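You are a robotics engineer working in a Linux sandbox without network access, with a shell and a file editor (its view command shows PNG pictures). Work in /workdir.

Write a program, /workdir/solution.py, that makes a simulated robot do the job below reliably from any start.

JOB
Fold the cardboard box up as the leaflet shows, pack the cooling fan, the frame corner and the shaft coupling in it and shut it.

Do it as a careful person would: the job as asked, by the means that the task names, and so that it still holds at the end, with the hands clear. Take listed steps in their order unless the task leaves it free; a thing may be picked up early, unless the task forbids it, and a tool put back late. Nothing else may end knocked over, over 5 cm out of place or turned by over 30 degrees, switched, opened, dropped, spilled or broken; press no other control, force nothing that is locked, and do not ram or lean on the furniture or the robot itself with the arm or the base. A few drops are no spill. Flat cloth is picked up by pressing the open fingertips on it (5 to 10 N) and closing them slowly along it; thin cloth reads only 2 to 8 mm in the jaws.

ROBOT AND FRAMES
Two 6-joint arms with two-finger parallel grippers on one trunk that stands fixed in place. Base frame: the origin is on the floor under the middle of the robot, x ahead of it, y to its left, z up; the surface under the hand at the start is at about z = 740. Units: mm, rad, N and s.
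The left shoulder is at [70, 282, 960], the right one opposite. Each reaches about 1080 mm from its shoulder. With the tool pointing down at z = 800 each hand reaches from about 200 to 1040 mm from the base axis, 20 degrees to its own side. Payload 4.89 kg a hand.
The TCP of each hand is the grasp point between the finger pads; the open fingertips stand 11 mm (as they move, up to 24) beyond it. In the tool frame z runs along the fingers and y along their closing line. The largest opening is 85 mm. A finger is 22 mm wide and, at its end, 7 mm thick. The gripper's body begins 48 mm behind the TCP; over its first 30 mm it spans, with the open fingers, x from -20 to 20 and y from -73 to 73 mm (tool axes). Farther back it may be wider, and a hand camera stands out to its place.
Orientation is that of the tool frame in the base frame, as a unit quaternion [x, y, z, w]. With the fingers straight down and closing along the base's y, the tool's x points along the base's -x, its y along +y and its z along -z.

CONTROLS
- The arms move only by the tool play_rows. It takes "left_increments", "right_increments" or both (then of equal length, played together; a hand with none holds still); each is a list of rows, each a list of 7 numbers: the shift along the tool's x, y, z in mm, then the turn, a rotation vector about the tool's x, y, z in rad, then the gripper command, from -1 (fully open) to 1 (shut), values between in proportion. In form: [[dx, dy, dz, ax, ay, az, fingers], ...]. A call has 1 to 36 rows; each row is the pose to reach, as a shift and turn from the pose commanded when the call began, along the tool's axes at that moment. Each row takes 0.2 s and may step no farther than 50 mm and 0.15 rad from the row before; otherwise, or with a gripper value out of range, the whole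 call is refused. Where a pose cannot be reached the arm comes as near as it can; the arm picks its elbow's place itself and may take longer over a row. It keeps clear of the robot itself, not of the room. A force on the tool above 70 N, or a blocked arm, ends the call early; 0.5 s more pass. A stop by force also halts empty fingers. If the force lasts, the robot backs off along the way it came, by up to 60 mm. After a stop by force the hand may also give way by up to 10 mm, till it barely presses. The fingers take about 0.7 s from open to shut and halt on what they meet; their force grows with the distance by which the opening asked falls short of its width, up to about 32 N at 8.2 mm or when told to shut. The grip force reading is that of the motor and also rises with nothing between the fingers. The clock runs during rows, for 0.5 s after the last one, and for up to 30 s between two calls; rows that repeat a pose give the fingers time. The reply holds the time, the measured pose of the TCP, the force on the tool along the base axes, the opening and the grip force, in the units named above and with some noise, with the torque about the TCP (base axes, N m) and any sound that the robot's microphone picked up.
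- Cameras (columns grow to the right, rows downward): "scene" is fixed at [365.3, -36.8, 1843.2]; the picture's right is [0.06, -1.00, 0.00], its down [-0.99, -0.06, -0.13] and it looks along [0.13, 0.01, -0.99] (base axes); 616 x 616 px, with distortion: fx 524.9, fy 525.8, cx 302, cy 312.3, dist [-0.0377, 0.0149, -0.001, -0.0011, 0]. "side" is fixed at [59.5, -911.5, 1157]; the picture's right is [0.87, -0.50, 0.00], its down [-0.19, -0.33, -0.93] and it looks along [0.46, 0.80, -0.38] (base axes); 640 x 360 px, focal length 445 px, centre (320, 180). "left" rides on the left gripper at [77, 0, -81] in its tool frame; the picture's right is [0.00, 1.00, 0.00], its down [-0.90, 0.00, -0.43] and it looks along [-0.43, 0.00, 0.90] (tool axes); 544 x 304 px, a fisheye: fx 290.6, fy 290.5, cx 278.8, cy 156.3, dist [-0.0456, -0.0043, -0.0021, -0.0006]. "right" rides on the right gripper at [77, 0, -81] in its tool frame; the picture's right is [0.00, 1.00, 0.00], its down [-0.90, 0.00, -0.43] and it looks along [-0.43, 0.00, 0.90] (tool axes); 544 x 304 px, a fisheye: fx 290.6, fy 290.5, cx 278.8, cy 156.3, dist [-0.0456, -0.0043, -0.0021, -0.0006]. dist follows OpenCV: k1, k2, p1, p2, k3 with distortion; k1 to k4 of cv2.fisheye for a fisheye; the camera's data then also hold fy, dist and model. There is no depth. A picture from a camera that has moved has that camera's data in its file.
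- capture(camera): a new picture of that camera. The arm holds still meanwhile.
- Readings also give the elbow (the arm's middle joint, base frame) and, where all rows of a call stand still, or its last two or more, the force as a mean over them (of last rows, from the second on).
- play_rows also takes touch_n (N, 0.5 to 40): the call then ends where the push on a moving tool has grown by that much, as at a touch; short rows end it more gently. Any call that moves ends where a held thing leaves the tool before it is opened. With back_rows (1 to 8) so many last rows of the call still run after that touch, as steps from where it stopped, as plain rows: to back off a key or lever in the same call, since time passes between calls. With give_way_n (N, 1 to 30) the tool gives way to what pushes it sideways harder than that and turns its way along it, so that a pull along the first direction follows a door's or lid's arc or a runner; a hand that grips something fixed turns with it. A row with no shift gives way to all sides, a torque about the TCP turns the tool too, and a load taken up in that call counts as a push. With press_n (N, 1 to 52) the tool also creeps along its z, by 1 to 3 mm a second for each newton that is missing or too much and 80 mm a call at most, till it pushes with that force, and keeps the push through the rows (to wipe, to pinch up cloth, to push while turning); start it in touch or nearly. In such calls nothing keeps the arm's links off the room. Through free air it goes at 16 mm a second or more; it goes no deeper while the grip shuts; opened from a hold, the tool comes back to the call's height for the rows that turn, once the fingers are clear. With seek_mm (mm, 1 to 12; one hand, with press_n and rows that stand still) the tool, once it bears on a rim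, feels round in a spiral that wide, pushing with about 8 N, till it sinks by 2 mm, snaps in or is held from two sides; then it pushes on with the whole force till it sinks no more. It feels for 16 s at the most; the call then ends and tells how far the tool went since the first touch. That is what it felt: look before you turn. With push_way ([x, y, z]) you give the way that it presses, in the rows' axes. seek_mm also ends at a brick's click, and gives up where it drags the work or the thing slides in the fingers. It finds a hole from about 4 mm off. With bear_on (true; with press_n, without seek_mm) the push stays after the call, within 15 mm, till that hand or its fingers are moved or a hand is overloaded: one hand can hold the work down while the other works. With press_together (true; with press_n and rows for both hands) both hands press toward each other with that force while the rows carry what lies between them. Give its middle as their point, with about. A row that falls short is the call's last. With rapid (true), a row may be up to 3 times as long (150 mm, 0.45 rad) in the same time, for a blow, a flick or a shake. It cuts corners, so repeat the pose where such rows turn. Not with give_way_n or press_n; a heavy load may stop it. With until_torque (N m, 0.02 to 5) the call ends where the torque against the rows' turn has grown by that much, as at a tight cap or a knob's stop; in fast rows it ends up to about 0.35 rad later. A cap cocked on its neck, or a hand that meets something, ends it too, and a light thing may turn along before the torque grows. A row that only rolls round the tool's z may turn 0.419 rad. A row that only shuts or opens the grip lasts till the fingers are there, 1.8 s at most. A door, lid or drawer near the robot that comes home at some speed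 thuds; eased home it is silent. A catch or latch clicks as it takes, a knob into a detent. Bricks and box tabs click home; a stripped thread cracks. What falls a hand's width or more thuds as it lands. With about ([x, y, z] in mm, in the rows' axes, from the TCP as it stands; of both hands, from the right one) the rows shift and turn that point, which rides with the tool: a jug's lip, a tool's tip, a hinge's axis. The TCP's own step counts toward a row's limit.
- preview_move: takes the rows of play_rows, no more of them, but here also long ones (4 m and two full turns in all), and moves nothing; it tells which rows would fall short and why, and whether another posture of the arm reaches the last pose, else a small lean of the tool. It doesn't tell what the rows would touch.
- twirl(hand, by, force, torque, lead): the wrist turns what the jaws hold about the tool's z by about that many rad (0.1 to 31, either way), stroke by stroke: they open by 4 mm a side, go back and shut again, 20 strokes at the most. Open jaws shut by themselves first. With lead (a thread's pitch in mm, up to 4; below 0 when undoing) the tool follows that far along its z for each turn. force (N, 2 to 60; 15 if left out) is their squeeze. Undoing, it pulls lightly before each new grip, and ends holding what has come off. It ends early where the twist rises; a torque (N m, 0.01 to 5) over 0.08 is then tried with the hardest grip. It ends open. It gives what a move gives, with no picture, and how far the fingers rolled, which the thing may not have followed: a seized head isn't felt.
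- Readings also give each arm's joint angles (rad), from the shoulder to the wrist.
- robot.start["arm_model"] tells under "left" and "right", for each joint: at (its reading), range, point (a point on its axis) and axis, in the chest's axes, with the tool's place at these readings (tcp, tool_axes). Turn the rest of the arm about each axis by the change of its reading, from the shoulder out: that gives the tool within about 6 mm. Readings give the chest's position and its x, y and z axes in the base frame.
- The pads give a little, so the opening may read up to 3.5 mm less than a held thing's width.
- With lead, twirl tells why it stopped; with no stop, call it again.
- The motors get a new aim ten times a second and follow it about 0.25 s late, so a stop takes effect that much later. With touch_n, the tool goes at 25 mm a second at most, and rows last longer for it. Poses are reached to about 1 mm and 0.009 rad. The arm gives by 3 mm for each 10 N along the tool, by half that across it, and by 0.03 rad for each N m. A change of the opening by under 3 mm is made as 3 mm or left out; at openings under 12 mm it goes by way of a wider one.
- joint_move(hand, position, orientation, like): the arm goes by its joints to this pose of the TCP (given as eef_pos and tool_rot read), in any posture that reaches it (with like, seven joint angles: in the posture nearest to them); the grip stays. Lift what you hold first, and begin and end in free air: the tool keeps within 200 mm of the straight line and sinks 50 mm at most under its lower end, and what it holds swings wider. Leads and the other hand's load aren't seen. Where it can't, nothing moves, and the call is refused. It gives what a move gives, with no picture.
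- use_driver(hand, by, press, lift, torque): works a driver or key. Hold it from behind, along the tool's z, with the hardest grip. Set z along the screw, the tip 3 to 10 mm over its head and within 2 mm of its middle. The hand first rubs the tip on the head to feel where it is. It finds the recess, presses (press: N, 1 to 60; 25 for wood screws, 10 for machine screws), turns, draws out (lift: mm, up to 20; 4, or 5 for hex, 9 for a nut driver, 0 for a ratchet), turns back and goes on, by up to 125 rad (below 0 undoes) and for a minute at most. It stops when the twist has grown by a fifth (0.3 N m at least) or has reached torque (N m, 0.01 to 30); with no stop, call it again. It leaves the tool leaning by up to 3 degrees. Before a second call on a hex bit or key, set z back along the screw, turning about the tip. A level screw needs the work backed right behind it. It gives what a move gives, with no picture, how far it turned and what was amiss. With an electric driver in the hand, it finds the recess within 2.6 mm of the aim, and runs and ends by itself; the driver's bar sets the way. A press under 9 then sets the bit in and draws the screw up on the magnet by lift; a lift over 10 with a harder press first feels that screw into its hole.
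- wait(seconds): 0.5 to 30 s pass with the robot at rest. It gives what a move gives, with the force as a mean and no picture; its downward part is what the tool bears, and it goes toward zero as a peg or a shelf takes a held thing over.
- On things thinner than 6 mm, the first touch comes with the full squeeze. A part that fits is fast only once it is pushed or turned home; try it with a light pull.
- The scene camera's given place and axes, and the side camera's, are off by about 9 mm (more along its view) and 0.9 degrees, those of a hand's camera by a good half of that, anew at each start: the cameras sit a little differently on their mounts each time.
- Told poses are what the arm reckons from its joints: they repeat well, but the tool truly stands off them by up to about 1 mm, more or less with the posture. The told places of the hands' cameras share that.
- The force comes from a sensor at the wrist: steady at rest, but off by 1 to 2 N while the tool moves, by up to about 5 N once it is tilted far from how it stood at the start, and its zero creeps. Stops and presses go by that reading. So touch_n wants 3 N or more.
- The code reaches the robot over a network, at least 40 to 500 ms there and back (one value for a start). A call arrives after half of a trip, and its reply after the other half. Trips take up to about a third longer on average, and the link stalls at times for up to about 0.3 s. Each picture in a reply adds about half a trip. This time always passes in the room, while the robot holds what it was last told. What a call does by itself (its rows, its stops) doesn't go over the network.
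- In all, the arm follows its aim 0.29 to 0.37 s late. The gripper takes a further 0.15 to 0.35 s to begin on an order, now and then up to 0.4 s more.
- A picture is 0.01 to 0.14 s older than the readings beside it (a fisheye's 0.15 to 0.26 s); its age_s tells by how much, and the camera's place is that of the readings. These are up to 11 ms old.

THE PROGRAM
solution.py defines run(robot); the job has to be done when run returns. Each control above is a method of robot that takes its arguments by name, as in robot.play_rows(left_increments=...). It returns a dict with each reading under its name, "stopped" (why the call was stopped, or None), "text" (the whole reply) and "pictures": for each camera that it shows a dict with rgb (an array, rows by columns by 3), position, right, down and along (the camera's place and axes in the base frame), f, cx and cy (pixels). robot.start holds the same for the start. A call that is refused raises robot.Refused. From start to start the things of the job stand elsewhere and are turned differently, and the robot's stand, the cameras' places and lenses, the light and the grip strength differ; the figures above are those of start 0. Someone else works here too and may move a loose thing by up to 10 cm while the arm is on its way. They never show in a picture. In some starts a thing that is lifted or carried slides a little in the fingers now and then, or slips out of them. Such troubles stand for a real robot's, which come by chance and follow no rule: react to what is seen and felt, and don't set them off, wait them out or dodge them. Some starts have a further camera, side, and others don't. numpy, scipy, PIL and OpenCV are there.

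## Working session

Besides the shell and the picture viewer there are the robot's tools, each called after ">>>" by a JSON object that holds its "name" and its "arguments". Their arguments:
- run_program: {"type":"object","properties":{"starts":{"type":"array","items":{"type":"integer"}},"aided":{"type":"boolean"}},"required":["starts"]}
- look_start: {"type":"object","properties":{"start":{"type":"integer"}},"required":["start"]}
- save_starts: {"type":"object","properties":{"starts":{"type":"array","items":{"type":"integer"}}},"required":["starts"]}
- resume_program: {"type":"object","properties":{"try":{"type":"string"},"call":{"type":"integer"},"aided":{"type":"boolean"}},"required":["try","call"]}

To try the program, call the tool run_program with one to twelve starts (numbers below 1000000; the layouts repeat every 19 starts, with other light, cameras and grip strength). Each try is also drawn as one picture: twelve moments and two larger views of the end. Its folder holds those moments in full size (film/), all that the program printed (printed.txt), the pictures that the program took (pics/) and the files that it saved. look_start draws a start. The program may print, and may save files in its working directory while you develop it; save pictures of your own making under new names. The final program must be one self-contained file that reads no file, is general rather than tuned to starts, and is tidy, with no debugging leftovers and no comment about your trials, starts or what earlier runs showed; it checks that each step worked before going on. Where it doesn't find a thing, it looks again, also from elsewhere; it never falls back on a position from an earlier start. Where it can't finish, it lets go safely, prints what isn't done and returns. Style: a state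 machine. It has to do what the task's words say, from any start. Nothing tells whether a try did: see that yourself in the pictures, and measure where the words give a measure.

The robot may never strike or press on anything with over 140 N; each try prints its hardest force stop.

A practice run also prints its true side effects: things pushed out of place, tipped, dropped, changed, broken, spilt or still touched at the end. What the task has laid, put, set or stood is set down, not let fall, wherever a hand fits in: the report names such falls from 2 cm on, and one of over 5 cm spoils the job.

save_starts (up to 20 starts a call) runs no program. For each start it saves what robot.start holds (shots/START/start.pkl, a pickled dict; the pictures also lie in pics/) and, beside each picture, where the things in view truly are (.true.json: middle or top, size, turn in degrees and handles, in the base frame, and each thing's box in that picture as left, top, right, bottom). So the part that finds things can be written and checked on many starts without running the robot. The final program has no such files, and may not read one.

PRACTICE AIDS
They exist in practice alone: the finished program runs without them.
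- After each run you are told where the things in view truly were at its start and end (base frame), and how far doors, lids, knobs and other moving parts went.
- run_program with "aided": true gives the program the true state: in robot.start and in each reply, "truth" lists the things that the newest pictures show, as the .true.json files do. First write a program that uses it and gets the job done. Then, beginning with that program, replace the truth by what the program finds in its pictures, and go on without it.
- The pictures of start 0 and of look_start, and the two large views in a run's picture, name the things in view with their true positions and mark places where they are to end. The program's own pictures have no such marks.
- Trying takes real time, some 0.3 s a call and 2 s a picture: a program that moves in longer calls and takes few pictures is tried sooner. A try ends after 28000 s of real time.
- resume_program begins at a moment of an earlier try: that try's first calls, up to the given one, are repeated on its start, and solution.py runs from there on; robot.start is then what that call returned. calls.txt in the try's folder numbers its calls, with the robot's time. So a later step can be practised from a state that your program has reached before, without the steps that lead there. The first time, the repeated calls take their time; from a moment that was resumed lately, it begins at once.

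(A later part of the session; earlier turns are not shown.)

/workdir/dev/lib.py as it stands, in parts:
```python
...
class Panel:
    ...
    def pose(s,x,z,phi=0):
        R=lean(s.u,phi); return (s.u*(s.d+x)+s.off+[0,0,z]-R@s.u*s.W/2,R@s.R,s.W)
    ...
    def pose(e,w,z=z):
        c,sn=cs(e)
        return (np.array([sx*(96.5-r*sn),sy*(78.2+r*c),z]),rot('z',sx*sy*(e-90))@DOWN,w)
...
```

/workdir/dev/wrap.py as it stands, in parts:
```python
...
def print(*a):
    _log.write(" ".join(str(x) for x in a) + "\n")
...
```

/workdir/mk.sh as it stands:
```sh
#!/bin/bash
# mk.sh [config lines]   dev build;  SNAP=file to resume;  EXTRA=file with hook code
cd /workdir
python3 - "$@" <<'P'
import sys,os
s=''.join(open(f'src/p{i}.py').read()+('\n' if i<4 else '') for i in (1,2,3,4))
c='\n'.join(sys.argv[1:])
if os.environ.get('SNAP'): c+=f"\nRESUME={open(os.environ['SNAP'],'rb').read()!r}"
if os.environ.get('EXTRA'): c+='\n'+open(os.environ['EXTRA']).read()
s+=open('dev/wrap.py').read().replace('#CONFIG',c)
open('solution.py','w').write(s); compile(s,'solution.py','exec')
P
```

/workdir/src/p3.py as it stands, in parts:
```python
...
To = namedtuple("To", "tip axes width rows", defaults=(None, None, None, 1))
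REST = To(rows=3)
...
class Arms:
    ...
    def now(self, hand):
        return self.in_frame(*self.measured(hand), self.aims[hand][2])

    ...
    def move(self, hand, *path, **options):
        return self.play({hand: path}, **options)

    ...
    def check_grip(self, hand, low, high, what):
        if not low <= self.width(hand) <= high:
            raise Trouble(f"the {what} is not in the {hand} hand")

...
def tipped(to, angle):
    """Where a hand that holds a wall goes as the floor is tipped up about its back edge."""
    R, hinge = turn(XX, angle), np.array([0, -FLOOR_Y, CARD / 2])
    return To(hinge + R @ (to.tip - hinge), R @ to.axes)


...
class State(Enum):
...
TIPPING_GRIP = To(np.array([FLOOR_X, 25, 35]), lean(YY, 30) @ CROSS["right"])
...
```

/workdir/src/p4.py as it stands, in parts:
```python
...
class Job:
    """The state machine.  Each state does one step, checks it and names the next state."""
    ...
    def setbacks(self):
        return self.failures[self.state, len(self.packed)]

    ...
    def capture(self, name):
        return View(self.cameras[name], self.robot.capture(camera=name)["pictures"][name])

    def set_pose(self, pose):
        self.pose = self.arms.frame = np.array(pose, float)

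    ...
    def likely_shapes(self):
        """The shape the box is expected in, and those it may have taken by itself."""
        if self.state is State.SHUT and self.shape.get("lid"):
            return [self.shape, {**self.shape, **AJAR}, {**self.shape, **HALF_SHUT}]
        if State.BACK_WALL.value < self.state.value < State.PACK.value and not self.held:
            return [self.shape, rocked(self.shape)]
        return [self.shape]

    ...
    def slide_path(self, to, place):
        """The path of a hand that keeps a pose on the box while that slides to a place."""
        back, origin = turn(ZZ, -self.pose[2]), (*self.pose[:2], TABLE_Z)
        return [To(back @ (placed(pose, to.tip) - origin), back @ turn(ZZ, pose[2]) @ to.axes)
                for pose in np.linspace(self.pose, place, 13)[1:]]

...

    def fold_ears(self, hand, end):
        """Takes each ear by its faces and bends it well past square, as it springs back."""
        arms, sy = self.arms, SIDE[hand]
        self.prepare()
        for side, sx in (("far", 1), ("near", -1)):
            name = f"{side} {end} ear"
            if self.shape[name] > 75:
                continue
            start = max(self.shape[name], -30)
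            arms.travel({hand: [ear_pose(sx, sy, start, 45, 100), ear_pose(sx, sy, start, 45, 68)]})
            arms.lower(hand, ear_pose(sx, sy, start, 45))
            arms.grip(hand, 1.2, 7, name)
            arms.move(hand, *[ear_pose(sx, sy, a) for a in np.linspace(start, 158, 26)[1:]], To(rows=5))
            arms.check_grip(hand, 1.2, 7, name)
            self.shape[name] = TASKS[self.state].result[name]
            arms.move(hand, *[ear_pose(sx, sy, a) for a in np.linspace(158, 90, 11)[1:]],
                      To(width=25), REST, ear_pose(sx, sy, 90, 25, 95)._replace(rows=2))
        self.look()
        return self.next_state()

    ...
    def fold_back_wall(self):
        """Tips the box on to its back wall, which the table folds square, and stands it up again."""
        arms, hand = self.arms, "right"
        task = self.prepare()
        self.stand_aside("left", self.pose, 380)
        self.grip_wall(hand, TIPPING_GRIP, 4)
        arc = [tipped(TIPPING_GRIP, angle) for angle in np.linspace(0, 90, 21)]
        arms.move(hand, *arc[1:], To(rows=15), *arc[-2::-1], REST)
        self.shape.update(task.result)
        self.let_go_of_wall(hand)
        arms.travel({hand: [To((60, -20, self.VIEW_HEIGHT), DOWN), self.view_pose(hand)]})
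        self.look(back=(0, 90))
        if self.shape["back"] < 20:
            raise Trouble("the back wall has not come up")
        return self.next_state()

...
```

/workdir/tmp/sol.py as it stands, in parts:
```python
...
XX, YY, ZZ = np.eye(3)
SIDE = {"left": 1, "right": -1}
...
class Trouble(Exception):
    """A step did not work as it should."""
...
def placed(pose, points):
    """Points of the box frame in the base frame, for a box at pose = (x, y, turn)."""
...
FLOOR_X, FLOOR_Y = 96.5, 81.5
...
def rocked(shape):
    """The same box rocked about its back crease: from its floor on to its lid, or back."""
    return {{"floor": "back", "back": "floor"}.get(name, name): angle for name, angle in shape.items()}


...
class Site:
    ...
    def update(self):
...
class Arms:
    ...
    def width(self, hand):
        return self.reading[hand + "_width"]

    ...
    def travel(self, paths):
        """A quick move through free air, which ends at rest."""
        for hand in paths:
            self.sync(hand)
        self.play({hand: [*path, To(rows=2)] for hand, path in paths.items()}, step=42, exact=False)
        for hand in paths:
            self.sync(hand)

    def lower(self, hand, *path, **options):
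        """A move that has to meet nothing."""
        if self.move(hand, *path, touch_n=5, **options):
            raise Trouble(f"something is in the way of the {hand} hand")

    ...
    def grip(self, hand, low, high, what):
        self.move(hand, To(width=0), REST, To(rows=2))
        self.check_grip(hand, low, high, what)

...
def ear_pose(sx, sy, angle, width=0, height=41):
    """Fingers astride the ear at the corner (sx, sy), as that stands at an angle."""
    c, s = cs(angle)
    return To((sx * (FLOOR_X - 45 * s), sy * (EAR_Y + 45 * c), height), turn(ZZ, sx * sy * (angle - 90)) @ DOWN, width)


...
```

>>> {"name": "resume_program", "arguments": {"try": "063_start322", "call": 168, "aided": true}}

```text
start 322: the program ran to its end; ended at 412 s after 21 calls; force stops 0; side effects: spares left side is still touched; picture: runs/067_start322/film.png
truly, at the start (base frame, mm): cardboard box middle [412.0, -149.0, 741.0], turned -172.0 degrees; cooling fan middle [339.0, 156.0, 758.0], turned 108.0 degrees; cardboard box inside top [412.0, -151.0, 743.0], turned -172.0 degrees; frame corner middle [422.0, 173.0, 762.0], turned 94.0 degrees; shaft coupling middle [505.0, 190.0, 763.0], turned 102.0 degrees; cardboard box leaflet middle [682.0, -201.0, 873.0], turned -89.0 degrees; cardboard box left back ear middle [549.0, -238.0, 741.0], turned to 0.0 degrees (shut 90.0, open 0.0); cardboard box left lid wing middle [553.0, -348.0, 741.0], turned to 0.0 degrees (shut 90.0, open 0.0); cardboard box back wall middle [427.0, -257.0, 741.0], turned to -0.0 degrees (shut 90.0, open 0.0); cardboard box left side middle [535.0, -132.0, 741.0], turned to 0.0 degrees (shut 90.0, open 0.0); cardboard box lid middle [441.0, -360.0, 741.0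], turned to 0.0 degrees (shut 90.0, open 0.0); cardboard box lid flap middle [454.0, -459.0, 741.0], turned to 0.0 degrees (shut 90.0, open 0.0); cardboard box left front ear middle [520.0, -25.0, 741.0], turned to -0.0 degrees (shut 90.0, open 0.0); cardboard box right back ear middle [303.0, -272.0, 741.0], turned to 0.0 degrees (shut 90.0, open 0.0); cardboard box right lid wing middle [329.0, -379.0, 741.0], turned to 0.0 degrees (shut 90.0, open 0.0); spares board middle [422.0, 173.0, 744.0], turned 102.0 degrees
truly, at the end (base frame, mm): cardboard box middle [381.0, -230.0, 820.0], turned 170.0 degrees; cooling fan middle [339.0, 156.0, 758.0], turned 108.0 degrees; cardboard box inside top [381.0, -232.0, 819.0], turned 170.0 degrees; frame corner middle [422.0, 173.0, 762.0], turned 94.0 degrees; shaft coupling middle [505.0, 190.0, 763.0], turned 102.0 degrees; cardboard box left side middle [472.0, -273.0, 827.0], turned to 89.4 degrees (shut 90.0, open 0.0); cardboard box left front ear middle [448.0, -247.0, 903.0], turned to 89.6 degrees (shut 90.0, open 0.0); cardboard box wall top middle [377.0, -261.0, 911.0], turned to 88.7 degrees (shut 90.0, open 0.0); cardboard box left back ear middle [439.0, -290.0, 752.0], turned to 88.5 degrees (shut 90.0, open 0.0); cardboard box inner wall middle [381.0, -237.0, 900.0], turned to 90.5 degrees (shut 90.0, open 0.0); cardboard box front wall middle [381.0, -234.0, 907.0], turned to 89.5 degrees (shut 90.0, open 0.0); cardboard box left lid wing middle [465.0, -405.0, 742.0], turned to 0.5 degrees (shut 90.0, open 0.0); cardboard box back wall middle [372.0, -280.0, 742.0], turned to 74.1 degrees (shut 90.0, open 0.0); cardboard box right front ear middle [315.0, -224.0, 904.0], turned to 89.6 degrees (shut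 90.0, open 0.0); cardboard box lid middle [354.0, -382.0, 742.0], turned to -0.2 degrees (shut 90.0, open 0.0); cardboard box right back ear middle [306.0, -266.0, 753.0], turned to 88.6 degrees (shut 90.0, open 0.0)
truly, parts that move: cardboard box left back ear turns from 90 (shut) to 0 (open) degrees: 0 at the start, -56.2 to 157.2 on the way, 88.5 at the end; cardboard box left lid wing turns from 90 (shut) to 0 (open) degrees: 0 at the start, 0 to 0.5 on the way, 0.5 at the end; cardboard box back wall turns from 90 (shut) to 0 (open) degrees: -0 at the start, -0.1 to 74.1 on the way, 74.1 at the end; cardboard box left side turns from 90 (shut) to 0 (open) degrees: 0 at the start, 0 to 152.3 on the way, 89.4 at the end; cardboard box lid turns from 90 (shut) to 0 (open) degrees: 0 at the start, -0.4 to 0 on the way, -0.2 at the end; cardboard box lid flap turns from 90 (shut) to 0 (open) degrees: 0 at the start, 0 to 0 on the way, 0 at the end; cardboard box left front ear turns from 90 (shut) to 0 (open) degrees: -0 at the start, -56.3 to 157.3 on the way, 89.6 at the end; cardboard box right back ear turns from 90 (shut) to 0 (open) degrees: 0 at the start, -51.5 to 155.6 on the way, 88.6 at the end
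(([394.0, -157.0, 742.0], 170.0, 0), 0.0) 2.9 24.9
[ 393.3 -156.3   -9.9] [ 393.3 -156.3   -0.1]
9.0 3.2 [ 0.6  0.1 -2. ] None (([394.0, -158.0, 742.0], 170.0, 0), -0.0)
18.0 2.9 [-0.1  1.3 -1. ] None (([393.0, -160.0, 755.0], 170.0, 8), 7.4)
27.0 2.9 [-0.3  0.7  0. ] None (([392.0, -164.0, 767.0], 170.0, 16), 12.6)
36.0 2.9 [-0.3  1.2  0.8] None (([391.0, -171.0, 778.0], 170.0, 22), 16.7)
45.0 2.9 [-1.   1.   1.9] None (([390.0, -179.0, 788.0], 170.0, 30), 24.4)
54.0 2.9 [-1.1  1.7  1.8] None (([388.0, -188.0, 797.0], 170.0, 38), 33.6)
63.0 2.9 [-1.3  1.8  2.4] None (([387.0, -197.0, 803.0], 170.0, 47), 44.4)
72.0 2.9 [-1.9  1.3  3. ] None (([385.0, -207.0, 809.0], 170.0, 55), 55.3)
81.0 2.9 [-2.9  1.5  9.7] None (([383.0, -218.0, 815.0], 170.0, 65), 64.7)
90.0 3.2 [-3.3 -1.5 20.4] None (([381.0, -230.0, 820.0], 170.0, 74), 74.1)
```

```bash
cd /workdir && grep -h "held thing left" runs/0[3-6]*/log.txt | grep -E " w([0-9]|1[0-5]) stopped" | cut -c1-200 | head -20; cat dev/x10.py; cat dev/x9.py | head -40; grep -n "TIPPING_GRIP\|FAR_GRIP\|FRONT_GRIP" src/*.py; sed -n '/def stand_aside/,/# -- Folding/p' src/p4.py
```

```text
    #26 339s L [-0.5 77.6  7. ] F[ 1.3 -4.6 -1.5] w14 stopped in row 5 (left hand): the held thing left the tool; the commanded pose is now the measured one inner=104
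    #4 326s L [ 0.6 78.  11.6] F[ 1.1 -5.6 -1. ] w13 stopped in row 4 (left hand): the held thing left the tool; the commanded pose is now the measured one inner=106 rim=70
    #115 325s L [-0.3 77.5 13. ] F[ 1.1 -5.  -0.1] w14 stopped in row 20 (left hand): the held thing left the tool rim=72 inner=102 N.front ear=90
    #116 327s L [-0.1 78.6 12.9] F[ 0.5 -5.9 -1.1] w13 stopped in row 3 (left hand): the held thing left the tool rim=70 inner=105
    #115 275s L [-1.  76.2 12.7] F[ 0.5 -4.2  1.3] w14 stopped in row 20 (left hand): the held thing left the tool F.front ear=90 rim=71 inner=104 N.front ear=90
    #127 303s L [-0.9 78.4 12.3] F[ 1.2 -4.1 -0.9] w13 stopped in row 18 (left hand): the held thing left the tool rim=70 inner=108
    #9 334s L [-0.4 77.3 12.6] F[ 1.6 -3.7 -0.4] w14 stopped in row 5 (left hand): the held thing left the tool 
    #112 582s L [ 0.5 -0.5 13.1] F[-0.4  0.4  1.1] w6 stopped in row 6 (left hand): the held thing left the tool  
    #269 660s R [   0.3 -174.8   67.1] F[-0.8  1.7  1.3] w0 stopped in row 2 (left hand): the held thing left the tool F.back ear=88 lid=-27 back=64  
    #207 510s L [-0.4 -0.  80.4] F[ 0.2 -0.1 -0.9] w0 stopped in row 5 (left hand): the held thing left the tool   
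    #250 641s L [-4.6 -4.1 90.1] F[ 0.5 -0.3  0. ] w0 stopped in row 21 (left hand): the held thing left the tool   
    #266 614s L [-71.7 126.1  81.2] F[-0.8 -1.6  0.2] w0 stopped in row 11 (left hand): the held thing left the tool   
    #270 704s L [-0.3 -0.1 81.2] F[ 0.7 -0.6 -1.1] w0 stopped in row 5 (left hand): the held thing left the tool   
def HOOK(job, state):
    if state is not State.NEAR_WING: return
    fold, arms = NEAR_WING, job.arms
    job.prepare()
    hand, length = fold.hand, fold.length
    arms.travel({hand: [fold.pad(length + 7, 110, 8), fold.pad(length + 7, 48, 8)]})
    for dz in DZ:
        arms.lower(hand, fold.pad(length + 7, 8, 8))
        table = fold.pad_of(arms.feel(hand, fold.pad(length + 7, -7, 8)))[1]
        f0 = arms.force(hand)
        arms.press(hand, 16, [fold.pad(length + 4, table + dz, 8), REST], way=-fold.way)
        out, up = fold.pad_of(arms.now(hand))
        print(f"TEST dz {dz} table {table:.2f} f0 {f0[2]:.1f} -> out {out - length:.1f} up {up:.2f} F {arms.force(hand)}", PX.angles())
        arms.move(hand, fold.pad(length + 8, up + 1, 8), fold.pad(length + 8, 10, 8))
        arms.sync(hand)
    raise Exception("done")
_pick = Job.pick
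_done = set()
def _p(self, part):
    _pick(self, part)
    if part.name in _done: return
    _done.add(part.name); arms = self.arms
    spot, tilt, way = DROPS[len(self.packed)]
    arms.frame = np.zeros(3)
    arms.move("left", To((*spot, 85), DOWN), To((*spot, 80), lean(way, tilt) @ DOWN), REST, To(width=60), REST, REST, To((*spot, 100), DOWN, 0), REST, REST)
    arms.frame = self.pose
    raise Trouble("test drop")
Job.pick = _p
src/p3.py:334:FAR_GRIP = To(np.array([98, 0, 37]), CROSS["right"])
src/p3.py:335:FRONT_GRIP = To(np.array([0, EAR_Y, 35]), DOWN)
src/p3.py:336:TIPPING_GRIP = To(np.array([FLOOR_X, 25, 35]), lean(YY, 30) @ CROSS["right"])
src/p3.py:338:                 "right": [tipped(TIPPING_GRIP, a) for a in (0, 30, 60, 90)]}
src/p4.py:359:        choices = [("left", FRONT_GRIP, 10), ("right", TIPPING_GRIP, 4)] if locked else [("right", FAR_GRIP, 4)]
src/p4.py:518:        self.grip_wall(hand, TIPPING_GRIP, 4)
src/p4.py:519:        arc = [tipped(TIPPING_GRIP, angle) for angle in np.linspace(0, 90, 21)]
    def stand_aside(self, hand, place, gap):
        """Takes a hand out of the way of the other one, which is to bring the box to a place."""
        y = max(place[1] * SIDE[hand], self.pose[1] * SIDE[hand]) + gap
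        self.go_over_table(hand, (450, y * SIDE[hand]), self.VIEW_HEIGHT)

    def slide_path(self, to, place):
        """The path of a hand that keeps a pose on the box while that slides to a place."""
        back, origin = turn(ZZ, -self.pose[2]), (*self.pose[:2], TABLE_Z)
        return [To(back @ (placed(pose, to.tip) - origin), back @ turn(ZZ, pose[2]) @ to.axes)
                for pose in np.linspace(self.pose, place, 13)[1:]]

    def drag_blank(self, place):
        """Slides the flat blank under the open fingertips, which creep a little on the card."""
        arms = self.arms
        self.stand_aside("left", place, 300)
        arms.travel({"right": [To((0, -45, 110), DOWN, 85), To((0, -45, 45))]})
        arms.lower("right", To((0, -45, 12)))
        arms.feel("right", To((0, -45, -6)))
        arms.press("right", 15)
        arms.press("right", 15, self.slide_path(arms.now("right"), place + 0.15 * (place - self.pose)))
        self.set_pose(place)

    def grip_wall(self, hand, to, thickness):
        arms = self.arms
        above = to.tip + ZZ * (self.headroom() + 10 - to.tip[2])
        arms.travel({hand: [self.rise(hand), To(above, to.axes, 40), To(to.tip + ZZ * 33)]})
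        arms.lower(hand, to)
        arms.grip(hand, thickness - 2.5, thickness + 4, "wall")

    def let_go_of_wall(self, hand):
        self.arms.move(hand, To(width=35), REST, To((*self.arms.now(hand).tip[:2], 110)))

    def carry_box(self, place):
        """Takes the box by a wall, lowers it on to its floor if need be and slides it to a place."""
        arms, tilt = self.arms, self.shape.get("floor", 0)
        locked = self.state.value > State.INNER_WALL.value

        def slack(choice):
            hand, grip, _ = choice
            return min(*arms.slack(hand, tipped(grip, tilt), [self.pose]), *arms.slack(hand, grip, [self.pose, place]))

        choices = [("left", FRONT_GRIP, 10), ("right", TIPPING_GRIP, 4)] if locked else [("right", FAR_GRIP, 4)]
        hand, grip, thickness = max(choices, key=slack)
        self.stand_aside(OTHER[hand], place, 400 if locked else 300)
        self.grip_wall(hand, tipped(grip, tilt), thickness)
        if tilt:
            arms.move(hand, *[tipped(grip, angle) for angle in np.linspace(tilt, 0, 9)[1:]], exact=False)
            self.shape = rocked(self.shape)
        arms.move(hand, *self.slide_path(grip, place), REST, exact=False)
        self.set_pose(place)
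        self.let_go_of_wall(hand)

    # -- Folding --------------------------------------------------------------------------------
```

```bash
cd /workdir && python3 - <<'P'
s=open('src/p3.py').read()
s=s.replace("TIPPING_GRIP = To(np.array([FLOOR_X, 25, 35])","TIPPING_GRIP = To(np.array([FLOOR_X, 25, 26])")
open('src/p3.py','w').write(s)
s=open('src/p4.py').read()
def rep(old,new):
    global s
    assert s.count(old)==1,old; s=s.replace(old,new)
rep("To(to.tip + ZZ * 33)]})","To(to.tip + ZZ * 42)]})")
rep('''    def let_go_of_wall(self, hand):''','''    def move_by_wall(self, hand, *path, **options):
        """Moves the hand that has a wall of the box, which must stay between its fingers."""
        self.arms.move(hand, *path, carrying=True, **options)
        self.arms.check_grip(hand, 1.5, 14, "wall")

    def lower_floor(self, hand, grip, tilt):
        """Lowers the tipped floor till it meets the table: sooner, if the wall has slid in the fingers."""
        arc = [tipped(grip, angle) for angle in np.linspace(tilt, 0, 9)[1:]]
        self.move_by_wall(hand, *arc, REST, exact=False, touch_n=10)

    def let_go_of_wall(self, hand):''')
rep('''            arms.move(hand, *[tipped(grip, angle) for angle in np.linspace(tilt, 0, 9)[1:]], exact=False)
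            self.shape = rocked(self.shape)
        arms.move(hand, *self.slide_path(grip, place), REST, exact=False)
        self.set_pose(place)
        self.let_go_of_wall(hand)
''','''            self.lower_floor(hand, grip, tilt)
            self.shape = rocked(self.shape)
        taken = arms.now(hand)
        try:
            self.move_by_wall(hand, *self.slide_path(taken, place), REST, exact=False)
        finally:
            self.set_pose(self.pose_in_hand(taken, arms.now(hand)))
        self.let_go_of_wall(hand)
''')
rep('''    def drag_blank(self, place):''','''    def pose_in_hand(self, taken, now):
        """Where the box lies that a hand has taken at one pose and slid along to another."""
        angle = self.pose[2] + np.degrees(Rotation.from_matrix(now.axes @ taken.axes.T).as_rotvec()[2])
        return (*placed(self.pose, now.tip[:2]) - placed((0, 0, angle), taken.tip[:2]), angle)

    def drag_blank(self, place):''')
rep('''        arms.move(hand, *arc[1:], To(rows=15), *arc[-2::-1], REST)
        self.shape.update(task.result)
''','''        self.move_by_wall(hand, *arc[1:], To(rows=15))
        self.move_by_wall(hand, *arc[-2:7:-1])
        self.lower_floor(hand, TIPPING_GRIP, 36)
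        self.shape.update(task.result)
''')
open('src/p4.py','w').write(s)
P
cat > dev/x11.py <<'P'
_mbw = Job.move_by_wall
_lost = []
def _m(self, hand, *path, **o):
    if self.state is State.BACK_WALL and len(path) == 21 and len(_lost) < len(LOSE):
        k = LOSE[len(_lost)]; _lost.append(k); arms = self.arms
        _mbw(self, hand, *path[:k], **o)
        arms.move(hand, To(width=14), REST, REST, REST)
        self.capture("left")
        print("TEST lost at row", k, PX.T.get("cardboard box"), PX.T.get("back wall"))
        raise Trouble("test loss")
    return _mbw(self, hand, *path, **o)
Job.move_by_wall = _m
P
SNAP=runs/061_start210/snap_135_BACK_WALL.b64 EXTRA=dev/x11.py ./mk.sh "VERBOSE=2" "STOP='FLAP'" "LOSE=[8,14,21]"
```

```text
(no output)
```

>>> {"name": "resume_program", "arguments": {"try": "061_start210", "call": 135, "aided": true}}

```text
start 210: the program ran to its end; ended at 548 s after 120 calls; force stops 0; side effects: none; picture: runs/068_start210/film.png
truly, at the start (base frame, mm): cardboard box middle [445.0, -116.0, 741.0], turned -160.0 degrees; cooling fan middle [613.0, 142.0, 758.0], turned -131.0 degrees; cardboard box inside top [446.0, -117.0, 743.0], turned -160.0 degrees; frame corner middle [554.0, 204.0, 762.0], turned -145.0 degrees; shaft coupling middle [496.0, 266.0, 763.0], turned -137.0 degrees; cardboard box leaflet middle [807.0, -177.0, 873.0], turned -74.0 degrees; cardboard box left lid wing middle [626.0, -280.0, 741.0], turned to 0.0 degrees (shut 90.0, open 0.0); cardboard box left back ear middle [599.0, -174.0, 741.0], turned to 0.0 degrees (shut 90.0, open 0.0); cardboard box lid middle [518.0, -316.0, 741.0], turned to 0.0 degrees (shut 90.0, open 0.0); cardboard box back wall middle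 [483.0, -218.0, 741.0], turned to -0.0 degrees (shut 90.0, open 0.0); cardboard box left side middle [562.0, -73.0, 741.0], turned to 0.0 degrees (shut 90.0, open 0.0); cardboard box lid flap middle [552.0, -409.0, 741.0], turned to 0.0 degrees (shut 90.0, open 0.0); spares board middle [554.0, 204.0, 744.0], turned -137.0 degrees; cardboard box right lid wing middle [413.0, -358.0, 741.0], turned to 0.0 degrees (shut 90.0, open 0.0); cardboard box left front ear middle [525.0, 28.0, 741.0], turned to -0.0 degrees (shut 90.0, open 0.0); cardboard box right back ear middle [366.0, -259.0, 741.0], turned to 0.0 degrees (shut 90.0, open 0.0)
truly, at the end (base frame, mm): cardboard box middle [485.0, -182.0, 741.0], turned 177.0 degrees; cooling fan middle [613.0, 142.0, 758.0], turned -131.0 degrees; cardboard box inside top [485.0, -184.0, 743.0], turned 177.0 degrees; frame corner middle [554.0, 204.0, 762.0], turned -145.0 degrees; shaft coupling middle [496.0, 266.0, 763.0], turned -137.0 degrees; cardboard box lid flap middle [472.0, -469.0, 846.0], turned to 0.3 degrees (shut 90.0, open 0.0); cardboard box wall top middle [488.0, -103.0, 797.0], turned to 86.3 degrees (shut 90.0, open 0.0); cardboard box lid middle [476.0, -380.0, 802.0], turned to -1.9 degrees (shut 90.0, open 0.0); cardboard box right front ear middle [421.0, -101.0, 769.0], turned to 89.6 degrees (shut 90.0, open 0.0); cardboard box right side middle [388.0, -178.0, 769.0], turned to 89.5 degrees (shut 90.0, open 0.0); cardboard box inner wall middle [488.0, -107.0, 770.0], turned to 93.0 degrees (shut 90.0, open 0.0); cardboard box front wall middle [488.0, -100.0, 769.0], turned to 89.5 degrees (shut 90.0, open 0.0); cardboard box left lid wing middle [589.0, -389.0, 803.0], turned to 0.1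 degrees (shut 90.0, open 0.0); cardboard box right lid wing middle [363.0, -378.0, 803.0], turned to 0.2 degrees (shut 90.0, open 0.0); cardboard box right back ear middle [414.0, -260.0, 769.0], turned to 84.8 degrees (shut 90.0, open 0.0); cardboard box left front ear middle [555.0, -107.0, 769.0], turned to 89.6 degrees (shut 90.0, open 0.0)
truly, parts that move: cardboard box left lid wing turns from 90 (shut) to 0 (open) degrees: 0 at the start, 0 to 0.1 on the way, 0.1 at the end; cardboard box left back ear turns from 90 (shut) to 0 (open) degrees: 0 at the start, -59.6 to 156.3 on the way, 85.2 at the end; cardboard box lid turns from 90 (shut) to 0 (open) degrees: 0 at the start, -2.1 to 0 on the way, -1.9 at the end; cardboard box back wall turns from 90 (shut) to 0 (open) degrees: -0 at the start, -0 to 89.3 on the way, 28.4 at the end; cardboard box left side turns from 90 (shut) to 0 (open) degrees: 0 at the start, 0 to 153.6 on the way, 89.9 at the end; cardboard box lid flap turns from 90 (shut) to 0 (open) degrees: 0 at the start, 0 to 0.3 on the way, 0.3 at the end; cardboard box right lid wing turns from 90 (shut) to 0 (open) degrees: 0 at the start, 0 to 0.2 on the way, 0.2 at the end; cardboard box left front ear turns from 90 (shut) to 0 (open) degrees: -0 at the start, -59.6 to 157.4 on the way, 89.6 at the end
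```

```bash
cd /workdir && cut -c1-250 runs/068_start210/log.txt
```

```text
== BACK_WALL #0 378s pics 0 F.back ear=85 N.back ear=85 F.side=90 N.side=90 inner=93 front=90 rim=86 F.front ear=90 N.front ear=90
    #2 382s R [  1.  -47.3 105.9] F[-0.2  0.3 -0.3] w0    
    #3 385s L [-40.9  91.2 236.2] F[ 0.2 -0.5 -0.4] w85 R [ -39.6 -255.1  234.7] F[ 0.7 -0.2 -0.2] w85    
  #5 385s fit l+r q0.94 [94. 93.] [ 484.4 -122.6   -0.4] moved [ 0.2 -4.  -0.1] err [ 0.4  1.4 -0.4]   0.1s
    #6 390s L [450.4 257.3 233.5] F[ 0.3 -0.6 -0.3] w85    
    #7 394s R [96.3 25.1 68. ] F[ 0.4  0.1 -0.8] w40    
    #8 397s R [96.6 25.2 25.8] F[ 1.   0.  -0.8] w40    
    #9 399s R [96.7 24.5 25.4] F[ 0.7 -0.3 -1.6] w3    
    #10 401s R [96.4 -9.6 84.4] F[-0.2  0.6  1.5] w3  back=26  tilt 32
    #11 405s R [96.5 -9.4 84.1] F[-0.5 -0.3 -0.6] w14  back=4  
TEST lost at row 8 {'name': 'cardboard box', 'centre': [482.0, -146.0, 741.0], 'size': [193.0, 163.0, 3.0], 'yaw': 179.0, 'tilt': 0, 'foot_top_z': [740.0, 743.0]} {'name': 'cardboard box back wall', 'centre': [480.0, -256.0, 744.0], 'moves': 'turns',
BACK_WALL: test loss
    #13 408s L [-37.5 379.5 283.4] F[ 0.2 -0.5 -0.7] w85 R [ 96.6 -12.3 133.8] F[-0.1 -0.3 -0.6] w14    
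    #14 412s L [-38.   89.8 236.3] F[ 0.2  0.3 -0.6] w85 R [ -39.9 -254.5  234.9] F[ 0.2 -0.1 -1.2] w85  lid=-2  
  #16 412s fit l+r q0.64 [50. 73.] [ 483.1 -147.9   -1.2] moved [ -1.4 -25.3  -0.8] err [ 1.1 -1.9 -0.2] {'far side': 93, 'front': 85}  0.2s
  #16 412s fit l+r q0.63 [50. 73.] [ 483.1 -147.9   -1.2] moved [ 2.6  2.7 -0.8] err [ 1.1 -1.9 -0.2] {'far side': 93, 'front': 85}  0.2s
== BACK_WALL #16 412s pics 5 
    #18 416s R [ -39.8 -255.4  235.1] F[ 0.5  0.2 -0.1] w85    
  #20 416s fit l+r q0.63 [51. 72.] [ 483.5 -147.3   -1.2] moved [0.4 0.6 0. ] err [ 1.5 -1.3 -0.2] {'far side': 93, 'front': 85}  0.1s
  #20 416s fit l+r q0.63 [50. 72.] [ 483.5 -147.4   -1.2] moved [-3.6  0.5  0. ] err [ 1.5 -1.4 -0.2] {'far side': 93, 'front': 85}  0.1s
    #21 420s L [450.1 232.8 234.1] F[ 0.7 -0.1  0.1] w85    
    #22 425s R [98.  24.7 68.9] F[ 0.7  0.6 -0.8] w40    
    #23 428s R [96.8 24.9 26.1] F[ 0.3  0.1 -0.8] w40    
    #24 430s R [96.5 25.  25.6] F[ 0.4 -0.2 -1.4] w3    
    #25 433s R [ 96.5 -54.8 108.1] F[-0.6  0.6  3.1] w3  back=57 F.back ear=88 N.back ear=87  tilt 61
    #26 437s R [ 96.4 -54.9 107.7] F[0.2 0.5 1.2] w14  back=18 F.back ear=85 N.back ear=85  
TEST lost at row 14 {'name': 'cardboard box', 'centre': [483.0, -178.0, 741.0], 'size': [193.0, 163.0, 3.0], 'yaw': 178.0, 'tilt': 0, 'foot_top_z': [740.0, 743.0]} {'name': 'cardboard box back wall', 'centre': [479.0, -285.0, 750.0], 'moves': 'turns'
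BACK_WALL: test loss
    #28 440s L [-41.2 379.2 284.7] F[ 0.4 -0.4 -0.4] w85 R [ 96.2 -65.6 154.7] F[ 0.9 -0.2  0.3] w14    
    #29 444s L [-40.6  90.1 234.4] F[0.8 0.1 0. ] w85 R [ -40.1 -255.   234.7] F[ 0.2  0.3 -0.5] w85    
  #31 444s fit l+r q0.43 [24. 53.] [ 485.8 -170.6   -3.5] moved [  2.2 -23.3  -2.3] err [ 2.8  7.4 -1.5] {'far side': 94}  0.2s
  #31 444s fit l+r q0.40 [22. 50.] [ 484.5 -176.1   -2.6] moved [ 4.9  7.2 -1.4] err [ 1.5  1.9 -0.6] {'far side': 93}  0.1s
  #33 444s fit l+r q0.43 [25. 53.] [ 485.7 -171.    -3.5] moved [  2.2 -23.7  -2.3] err [ 2.7  7.  -1.5] {'far side': 94}  0.2s
  #33 444s fit l+r q0.45 [26. 55.] [ 485.4 -173.3   -3.3] moved [ 5.9 10.  -2.1] err [ 2.4  4.7 -1.3] {'far side': 94}  0.2s
    #35 450s L [-40.1  90.1 234.8] F[ 0.5 -0.1  0. ] w85 R [ -40.8 -255.2  234.7] F[ 0.3  0.2 -0.1] w85    
  #37 450s fit l+r q0.24 [12. 33.] [ 491.6 -182.2    4.3] moved [ 8.1 25.1 -0.5] err [ 8.6 -4.2  6.3] {'far side': 97, 'front': 83}  0.2s
  #37 450s fit l+r q0.54 [40. 63.] [ 484.1 -174.9   -2.1] moved [ 0.5 -3.6 -0.9] err [ 1.1  3.1 -0.1]   0.1s
== BACK_WALL #37 450s pics 15 
    #39 454s L [-39.7  89.8 234.8] F[ 0.8 -0.4  0.3] w85 R [ -39.5 -254.5  235.4] F[ 0.  -0.9  0. ] w85    
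  #41 454s fit l+r q0.44 [26. 55.] [ 485.9 -173.    -3.6] moved [ 1.8  1.8 -1.5] err [ 2.9  5.  -1.6] {'far side': 94}  0.2s
  #41 454s fit l+r q0.43 [29. 53.] [ 485.9 -173.1   -3.5] moved [ 5.9  5.8 -1.5] err [ 2.9  4.9 -1.5] {'far side': 94}  0.2s
  #43 454s fit l+r q0.42 [26. 51.] [ 485.8 -172.9   -3.6] moved [ 1.8  2.  -1.5] err [ 2.8  5.1 -1.6] {'far side': 94}  0.2s
  #43 454s fit l+r q0.42 [28. 51.] [ 485.8 -173.    -3.5] moved [ 5.7  5.8 -1.4] err [ 2.8  5.  -1.5] {'far side': 94}  0.2s
    #45 460s L [-40.2  89.9 234.8] F[0.2 0.1 0.7] w85 R [ -40.4 -255.4  235.1] F[-0.6 -0.7 -0.5] w85    
  #47 460s fit l+r q0.24 [12. 33.] [ 494.5 -180.3    3. ] moved [10.4 26.6 -0.9] err [11.5 -2.3  5. ] {'far side': 100, 'front': 83}  0.2s
  #47 460s fit l+r q0.52 [38. 62.] [ 484.  -175.2   -2.1] moved [-0.  -4.3  0. ] err [ 1.   2.8 -0.1]   0.1s
    #48 464s L [450.  205.2 233.3] F[ 0.3 -0.4 -0.1] w85    
    #49 468s R [97.4 24.3 66.9] F[ 0.7  0.  -0.9] w40    
    #50 471s R [96.1 24.4 26.2] F[ 0.4  0.9 -1.3] w40    
    #51 473s R [95.8 25.  25.9] F[ 0.3  0.6 -1.2] w3    
    #52 481s R [  96.6 -106.1  110.7] F[-0.3  4.1  7.6] w3  back=89 F.back ear=90 lid=0  tilt 89
    #53 485s R [  95.8 -106.7  108.1] F[0.5 1.6 1.7] w14  back=28 F.back ear=85 lid=-2  tilt 1
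TEST lost at row 21 {'name': 'cardboard box', 'centre': [485.0, -182.0, 743.0], 'size': [193.0, 163.0, 3.0], 'yaw': 177.0, 'tilt': 1, 'foot_top_z': [740.0, 747.0]} {'name': 'cardboard box back wall', 'centre': [480.0, -288.0, 754.0], 'moves': 'turns'
BACK_WALL: test loss
    #55 488s L [-46.8 379.  282.9] F[0.7 0.4 0. ] w85 R [  96.5 -123.5  148.4] F[-0.4  1.5  0.7] w14    
    #56 493s L [-42.   89.8 234.4] F[0.5 0.2 0.1] w85 R [ -39.4 -255.1  235.5] F[ 0.2  0.4 -0.1] w85    
  #58 493s fit l+r q0.42 [32. 49.] [ 486.3 -187.    -3. ] moved [  2.3 -11.8  -1. ] err [ 1.3 -5.  -0. ] {'far side': 93, 'front': 81}  0.2s
  #58 493s fit l+r q0.41 [31. 47.] [ 486.4 -187.2   -3. ] moved [ 6.4 -4.  -1. ] err [ 1.4 -5.2 -0. ] {'far side': 93, 'front': 81}  0.1s
  #60 493s fit l+r q0.42 [36. 45.] [ 486.9 -180.    -3. ] moved [ 2.9 -4.8 -0.9] err [ 1.9  2.  -0. ] {'far side': 93}  0.2s
  #60 493s fit l+r q0.42 [33. 48.] [ 486.6 -187.2   -3.2] moved [ 6.6 -4.  -1.1] err [ 1.6 -5.2 -0.2] {'far side': 94, 'front': 81}  0.1s
    #62 498s L [-39.9  89.9 234.9] F[ 0.5 -0.4  0.1] w85 R [ -40.2 -254.5  234. ] F[0. 0. 0.] w85    
  #64 498s fit l+r q0.29 [24. 33.] [ 487.9 -182.7   -0. ] moved [ 3.9 32.5 -7. ] err [ 2.9 -0.7  3. ] {'far side': 94}  0.2s
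  #64 498s fit l+r q0.38 [18. 53.] [ 486.9 -159.7   -2.9] moved [ 2.9 11.5 -0.9] err [ 1.9 22.3  0.1] {'front': 105}  0.2s
  #67 498s fit l+r q0.12 [ 6. 16.] [ 471.7 -199.4   13.6] moved [-4.3 19.8  3.6] err [-13.3 -17.4  16.6]   0.2s
  #67 498s fit l+r q0.37 [18. 51.] [ 486.9 -159.7   -2.9] moved [ 2.9  7.5 -0.9] err [ 1.9 22.3  0.1] {'front': 105}  0.2s
While letting go: the box can't be made out
== BACK_WALL #68 498s pics 34 
  #71 498s fit l+r q0.12 [ 7. 15.] [ 494.  -195.3    8.1] moved [18.  27.9 -1.8] err [  9.  -13.3  11.1] {'far side': 95, 'front': 84}  0.2s
  #71 498s fit l+r q0.37 [18. 51.] [ 486.9 -159.7   -3. ] moved [ 2.9  7.5 -0.9] err [ 1.9 22.3  0. ] {'front': 105}  0.2s
  #73 498s fit l+r q0.10 [ 6. 14.] [ 493.  -195.5    7.8] moved [17.  27.7 -2.1] err [  8.  -13.5  10.8] {'far side': 96, 'front': 83}  0.2s
  #73 498s fit l+r q0.38 [18. 53.] [ 486.9 -159.6   -3. ] moved [ 2.9  7.6 -0.9] err [ 1.9 22.4  0. ] {'front': 105}  0.1s
  #76 498s fit l+r q0.10 [ 5. 15.] [ 492.9 -195.6    7.9] moved [16.9 27.6 -2. ] err [  7.9 -13.6  10.9] {'far side': 95, 'front': 84}  0.2s
  #76 498s fit l+r q0.38 [18. 53.] [ 486.4 -159.6   -2.8] moved [ 2.4  7.6 -0.8] err [ 1.4 22.4  0.2] {'front': 105}  0.2s
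  #79 498s fit l+r q0.11 [ 6. 14.] [ 492.9 -194.4    7.8] moved [16.9 28.8 -2.2] err [  7.9 -12.4  10.8] {'far side': 96, 'front': 84}  0.2s
  #79 498s fit l+r q0.38 [18. 52.] [ 486.8 -159.7   -2.9] moved [ 2.8  7.5 -0.9] err [ 1.8 22.3  0.1] {'front': 105}  0.2s
BACK_WALL: the box can't be made out
    #81 514s L [-25.7  98.7 285.1] F[ 0.7 -0.3 -0.4] w85 R [ -44.6 -245.4  284.2] F[-0.4  0.1 -0.5] w85    
    #82 516s L [-39.7  89.5 234.5] F[ 0.3 -0.2  0.4] w85 R [ -39.6 -255.4  234.9] F[0.3 0.7 0.7] w85    
  #84 516s fit l+r q0.15 [14. 17.] [ 490.2 -193.4    4.6] moved [14.2 29.8 -5.3] err [  5.2 -11.4   7.6] {'far side': 95, 'front': 80}  0.2s
  #84 516s fit l+r q0.48 [45. 51.] [ 486.7 -174.6   -2.7] moved [-1.3 -3.4 -0.6] err [1.7 7.4 0.3] {'front': 94}  0.1s
    #85 519s L [-40.7  90.1 235.5] F[ 0.8  0.  -0.3] w85 R [ -40.3 -254.6  235.2] F[ 0.6  0.  -0.3] w85    
  #87 519s fit l+r q0.45 [37. 50.] [ 486.5 -181.1   -2.7] moved [-0.2 -6.4  0. ] err [1.5 0.9 0.3] {'far side': 93}  0.2s
  #87 519s fit l+r q0.44 [32. 52.] [ 485.8 -187.8   -2.9] moved [ 3.1 -5.2 -0.2] err [ 0.8 -5.8  0.1] {'front': 80}  0.1s
    #89 523s L [-39.7  89.8 234.8] F[ 0.1 -0.4 -0.5] w85 R [ -39.5 -255.1  235. ] F[ 0.3 -0.3 -0.3] w85    
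  #91 523s fit l+r q0.35 [32. 38.] [ 488.2 -181.9   -1.1] moved [ 1.5 28.8 -7.4] err [3.2 0.1 1.9] {'far side': 95}  0.2s
  #91 523s fit l+r q0.40 [19. 54.] [ 486.6 -162.7   -2.9] moved [-0.1  7.9 -0.2] err [ 1.6 19.3  0.1] {'front': 103}  0.1s
  #94 523s fit l+r q0.13 [ 7. 18.] [ 493.2 -192.6    7.5] moved [14.5 30.1 -1.8] err [  8.2 -10.6  10.5] {'far side': 95}  0.2s
  #94 523s fit l+r q0.40 [18. 54.] [ 486.7 -162.7   -2.9] moved [ 0.   7.9 -0.2] err [ 1.7 19.3  0.1] {'front': 103}  0.1s
While letting go: the box can't be made out
== BACK_WALL #95 523s pics 56 
  #98 523s fit l+r q0.13 [ 6. 19.] [ 494.2 -187.2    7.1] moved [15.4 31.4 -2.2] err [ 9.2 -5.2 10.1] {'far side': 96}  0.2s
  #98 523s fit l+r q0.40 [19. 54.] [ 486.6 -162.7   -2.8] moved [-0.1  7.9 -0.2] err [ 1.6 19.3  0.2] {'front': 103}  0.1s
  #100 523s fit l+r q0.14 [ 6. 21.] [ 494.2 -186.9    7. ] moved [15.5 31.7 -2.3] err [ 9.2 -4.9 10. ] {'far side': 96}  0.2s
  #100 523s fit l+r q0.41 [19. 55.] [ 486.5 -162.7   -2.8] moved [-0.2  7.9 -0.1] err [ 1.5 19.3  0.2] {'front': 103}  0.1s
  #103 523s fit l+r q0.13 [ 6. 19.] [ 494.3 -186.5    6.9] moved [15.6 32.1 -2.4] err [ 9.3 -4.5  9.9] {'far side': 96}  0.2s
  #103 523s fit l+r q0.41 [19. 56.] [ 486.5 -162.7   -2.8] moved [-0.2  7.9 -0.2] err [ 1.5 19.3  0.2] {'front': 103}  0.1s
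  #106 523s fit l+r q0.13 [ 6. 18.] [ 494.1 -187.4    7. ] moved [15.4 31.3 -2.3] err [ 9.1 -5.4 10. ] {'far side': 96}  0.2s
  #106 523s fit l+r q0.40 [18. 54.] [ 486.7 -162.7   -2.9] moved [-0.   7.9 -0.2] err [ 1.7 19.3  0.1] {'front': 103}  0.1s
BACK_WALL: the box can't be made out
    #108 538s L [-25.6  98.5 284.5] F[ 0.1 -0.3 -1. ] w85 R [ -43.8 -245.7  284.9] F[ 0.1 -0.2 -0.7] w85    
    #109 540s L [-39.9  90.2 234.8] F[ 0.1 -0.2  0.1] w85 R [ -40.4 -255.6  235. ] F[0.1 0.2 0.2] w85    
  #111 540s fit l+r q0.13 [ 7. 17.] [ 492.9 -187.8    7.1] moved [14.2 30.8 -2.3] err [ 7.9 -5.8 10.1] {'far side': 95}  0.2s
  #111 540s fit l+r q0.34 [15. 49.] [ 487.  -156.5   -3.3] moved [ 0.3 14.1 -0.6] err [ 2.  25.5 -0.3] {'front': 106}  0.2s
  #113 540s fit l+r q0.14 [ 8. 18.] [ 491.2 -188.1    5. ] moved [12.5 30.5 -4.4] err [ 6.2 -6.1  8. ] {'far side': 94, 'front': 85}  0.2s
  #113 540s fit l+r q0.33 [16. 47.] [ 487.4 -156.5   -3.4] moved [ 0.7 14.1 -0.8] err [ 2.4 25.5 -0.4] {'front': 107}  0.2s
  #116 540s fit l+r q0.12 [ 6. 16.] [ 493.  -196.3    7.4] moved [14.3 26.3 -2. ] err [  8.  -14.3  10.4] {'far side': 94, 'front': 82}  0.2s
  #116 540s fit l+r q0.34 [15. 49.] [ 487.1 -156.6   -3.4] moved [ 0.4 14.1 -0.7] err [ 2.1 25.4 -0.4] {'front': 106}  0.2s
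  #119 540s fit l+r q0.11 [ 6. 16.] [ 493.1 -196.     7.4] moved [14.4 26.6 -2. ] err [  8.1 -14.   10.4] {'far side': 94, 'front': 82}  0.2s
  #119 540s fit l+r q0.35 [17. 49.] [ 487.  -156.5   -3.3] moved [ 0.3 14.1 -0.7] err [ 2.  25.5 -0.3] {'front': 107}  0.2s
While letting go: the box can't be made out
Not done: BACK_WALL, FAR_WING, FLAP, NEAR_WING, STAND, PACK, SHUT
== end #120 540s pics 78 {'BACK_WALL0': 5}
```

```bash
cd /workdir && python3 - <<'P'
s=open('src/p4.py').read()
def rep(old,new):
    global s
    assert s.count(old)==1,old; s=s.replace(old,new)
rep('''        if State.BACK_WALL.value < self.state.value < State.PACK.value and not self.held:
''','''        if self.state is State.BACK_WALL and self.setbacks():
            return [{**self.shape, "back": angle} for angle in (2, 10, 18, 26, 33)]
        if State.BACK_WALL.value < self.state.value < State.PACK.value and not self.held:
''')
rep('''    def fold_ears(self, hand, end):''','''    def take_ear(self, hand, sx, name):
        """Grips an ear and gives its angle.  An earlier attempt may have left it anywhere on its arc."""
        arms, sy = self.arms, SIDE[hand]
        for angle in (-30, 5, 40, 75):
            arms.travel({hand: [ear_pose(sx, sy, angle, 45, 100), ear_pose(sx, sy, angle, 45, 68)]})
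            if not arms.move(hand, ear_pose(sx, sy, angle, 45), touch_n=5):
                arms.move(hand, To(width=0), REST, To(rows=2))
                if 1.2 <= arms.width(hand) <= 7:
                    return angle
            arms.move(hand, To(width=45), REST, ear_pose(sx, sy, angle, 45, 100))
        raise Trouble(f"the {name} is not felt")

    def fold_ears(self, hand, end):''')
rep('''            start = max(self.shape[name], -30)
            arms.travel({hand: [ear_pose(sx, sy, start, 45, 100), ear_pose(sx, sy, start, 45, 68)]})
            arms.lower(hand, ear_pose(sx, sy, start, 45))
            arms.grip(hand, 1.2, 7, name)
''','''            start = self.take_ear(hand, sx, name)
''')
open('src/p4.py','w').write(s)
P
cat >> dev/x11.py <<'P'
_te = Job.take_ear
_le = []
def _t(self, hand, sx, name):
    start = _te(self, hand, sx, name)
    print("TEST took", name, "at", start)
    if name not in _le and name in EARS:
        _le.append(name); arms = self.arms
        arms.move(hand, *[ear_pose(sx, SIDE[hand], a) for a in np.linspace(start, EARS[name], 20)[1:]], To(width=30), REST, ear_pose(sx, SIDE[hand], EARS[name], 30, 100), To(width=0), REST)
        raise Trouble("test ear loss")
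    return start
Job.take_ear = _t
P
SNAP=runs/061_start210/snap_58_BACK_EARS.b64 EXTRA=dev/x11.py ./mk.sh "VERBOSE=2" "LOSE=[8,14,21]" "EARS={'far back ear':45,'near back ear':80,'far front ear':110,'near front ear':140}"
```

```text
(no output)
```

>>> {"name": "resume_program", "arguments": {"try": "061_start210", "call": 58, "aided": true}}

```text
start 210: the program ran to its end; ended at 1112 s after 381 calls; force stops 0; side effects: none; picture: runs/069_start210/film.png
truly, at the start (base frame, mm): cardboard box middle [445.0, -116.0, 741.0], turned -160.0 degrees; cooling fan middle [613.0, 142.0, 758.0], turned -131.0 degrees; cardboard box inside top [446.0, -117.0, 743.0], turned -160.0 degrees; frame corner middle [554.0, 204.0, 762.0], turned -145.0 degrees; shaft coupling middle [496.0, 266.0, 763.0], turned -137.0 degrees; cardboard box leaflet middle [807.0, -177.0, 873.0], turned -74.0 degrees; cardboard box left lid wing middle [626.0, -280.0, 741.0], turned to 0.0 degrees (shut 90.0, open 0.0); cardboard box left back ear middle [599.0, -174.0, 741.0], turned to 0.0 degrees (shut 90.0, open 0.0); cardboard box lid middle [518.0, -316.0, 741.0], turned to 0.0 degrees (shut 90.0, open 0.0); cardboard box back wall middle [483.0, -218.0, 741.0], turned to -0.0 degrees (shut 90.0, open 0.0); cardboard box left side middle [562.0, -73.0, 741.0], turned to 0.0 degrees (shut 90.0, open 0.0); cardboard box lid flap middle [552.0, -409.0, 741.0], turned to 0.0 degrees (shut 90.0, open 0.0); spares board middle [554.0, 204.0, 744.0], turned -137.0 degrees; cardboard box right lid wing middle [413.0, -358.0, 741.0], turned to 0.0 degrees (shut 90.0, open 0.0); cardboard box left front ear middle [525.0, 28.0, 741.0], turned to -0.0 degrees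 (shut 90.0, open 0.0); cardboard box right back ear middle [366.0, -259.0, 741.0], turned to 0.0 degrees (shut 90.0, open 0.0)
truly, at the end (base frame, mm): cardboard box middle [571.0, -234.0, 741.0], turned 179.0 degrees; cooling fan middle [624.0, -237.0, 753.0], turned -92.0 degrees; cardboard box inside top [571.0, -235.0, 743.0], turned 179.0 degrees; frame corner middle [568.0, -254.0, 757.0], turned -93.0 degrees; shaft coupling middle [518.0, -234.0, 758.0], turned -139.0 degrees; cardboard box wall top middle [573.0, -155.0, 797.0], turned to 85.9 degrees (shut 90.0, open 0.0); cardboard box lid middle [571.0, -241.0, 797.0], turned to 92.0 degrees (shut 90.0, open 0.0); cardboard box lid flap middle [572.0, -164.0, 774.0], turned to 87.7 degrees (shut 90.0, open 0.0); cardboard box right front ear middle [505.0, -154.0, 769.0], turned to 89.6 degrees (shut 90.0, open 0.0); cardboard box inner wall middle [573.0, -159.0, 770.0], turned to 93.3 degrees (shut 90.0, open 0.0); cardboard box front wall middle [573.0, -152.0, 769.0], turned to 89.5 degrees (shut 90.0, open 0.0); cardboard box right lid wing middle [480.0, -235.0, 776.0], turned to 92.5 degrees (shut 90.0, open 0.0); cardboard box right side middle [474.0, -231.0, 769.0], turned to 89.5 degrees (shut 90.0, open 0.0); cardboard box left front ear middle [640.0, -157.0, 769.0], turned to 89.6 degrees (shut 90.0, open 0.0); cardboard box left lid wing middle [662.0, -239.0, 776.0], turned to 93.1 degrees (shut 90.0, open 0.0); cardboard box left side middle [667.0, -236.0, 769.0], turned to 90.0 degrees (shut 90.0, open 0.0)
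truly, parts that move: cardboard box left lid wing turns from 90 (shut) to 0 (open) degrees: 0 at the start, 0 to 93.9 on the way, 93.1 at the end; cardboard box left back ear turns from 90 (shut) to 0 (open) degrees: 0 at the start, -59.6 to 157 on the way, 89.5 at the end; cardboard box lid turns from 90 (shut) to 0 (open) degrees: 0 at the start, -1.9 to 92 on the way, 92 at the end; cardboard box back wall turns from 90 (shut) to 0 (open) degrees: -0 at the start, -0.2 to 90.5 on the way, 87.7 at the end; cardboard box left side turns from 90 (shut) to 0 (open) degrees: 0 at the start, 0 to 153.6 on the way, 90 at the end; cardboard box lid flap turns from 90 (shut) to 0 (open) degrees: 0 at the start, 0 to 108.4 on the way, 87.7 at the end; cardboard box right lid wing turns from 90 (shut) to 0 (open) degrees: 0 at the start, 0 to 93.5 on the way, 92.5 at the end; cardboard box left front ear turns from 90 (shut) to 0 (open) degrees: -0 at the start, -59.6 to 157.1 on the way, 89.6 at the end
```

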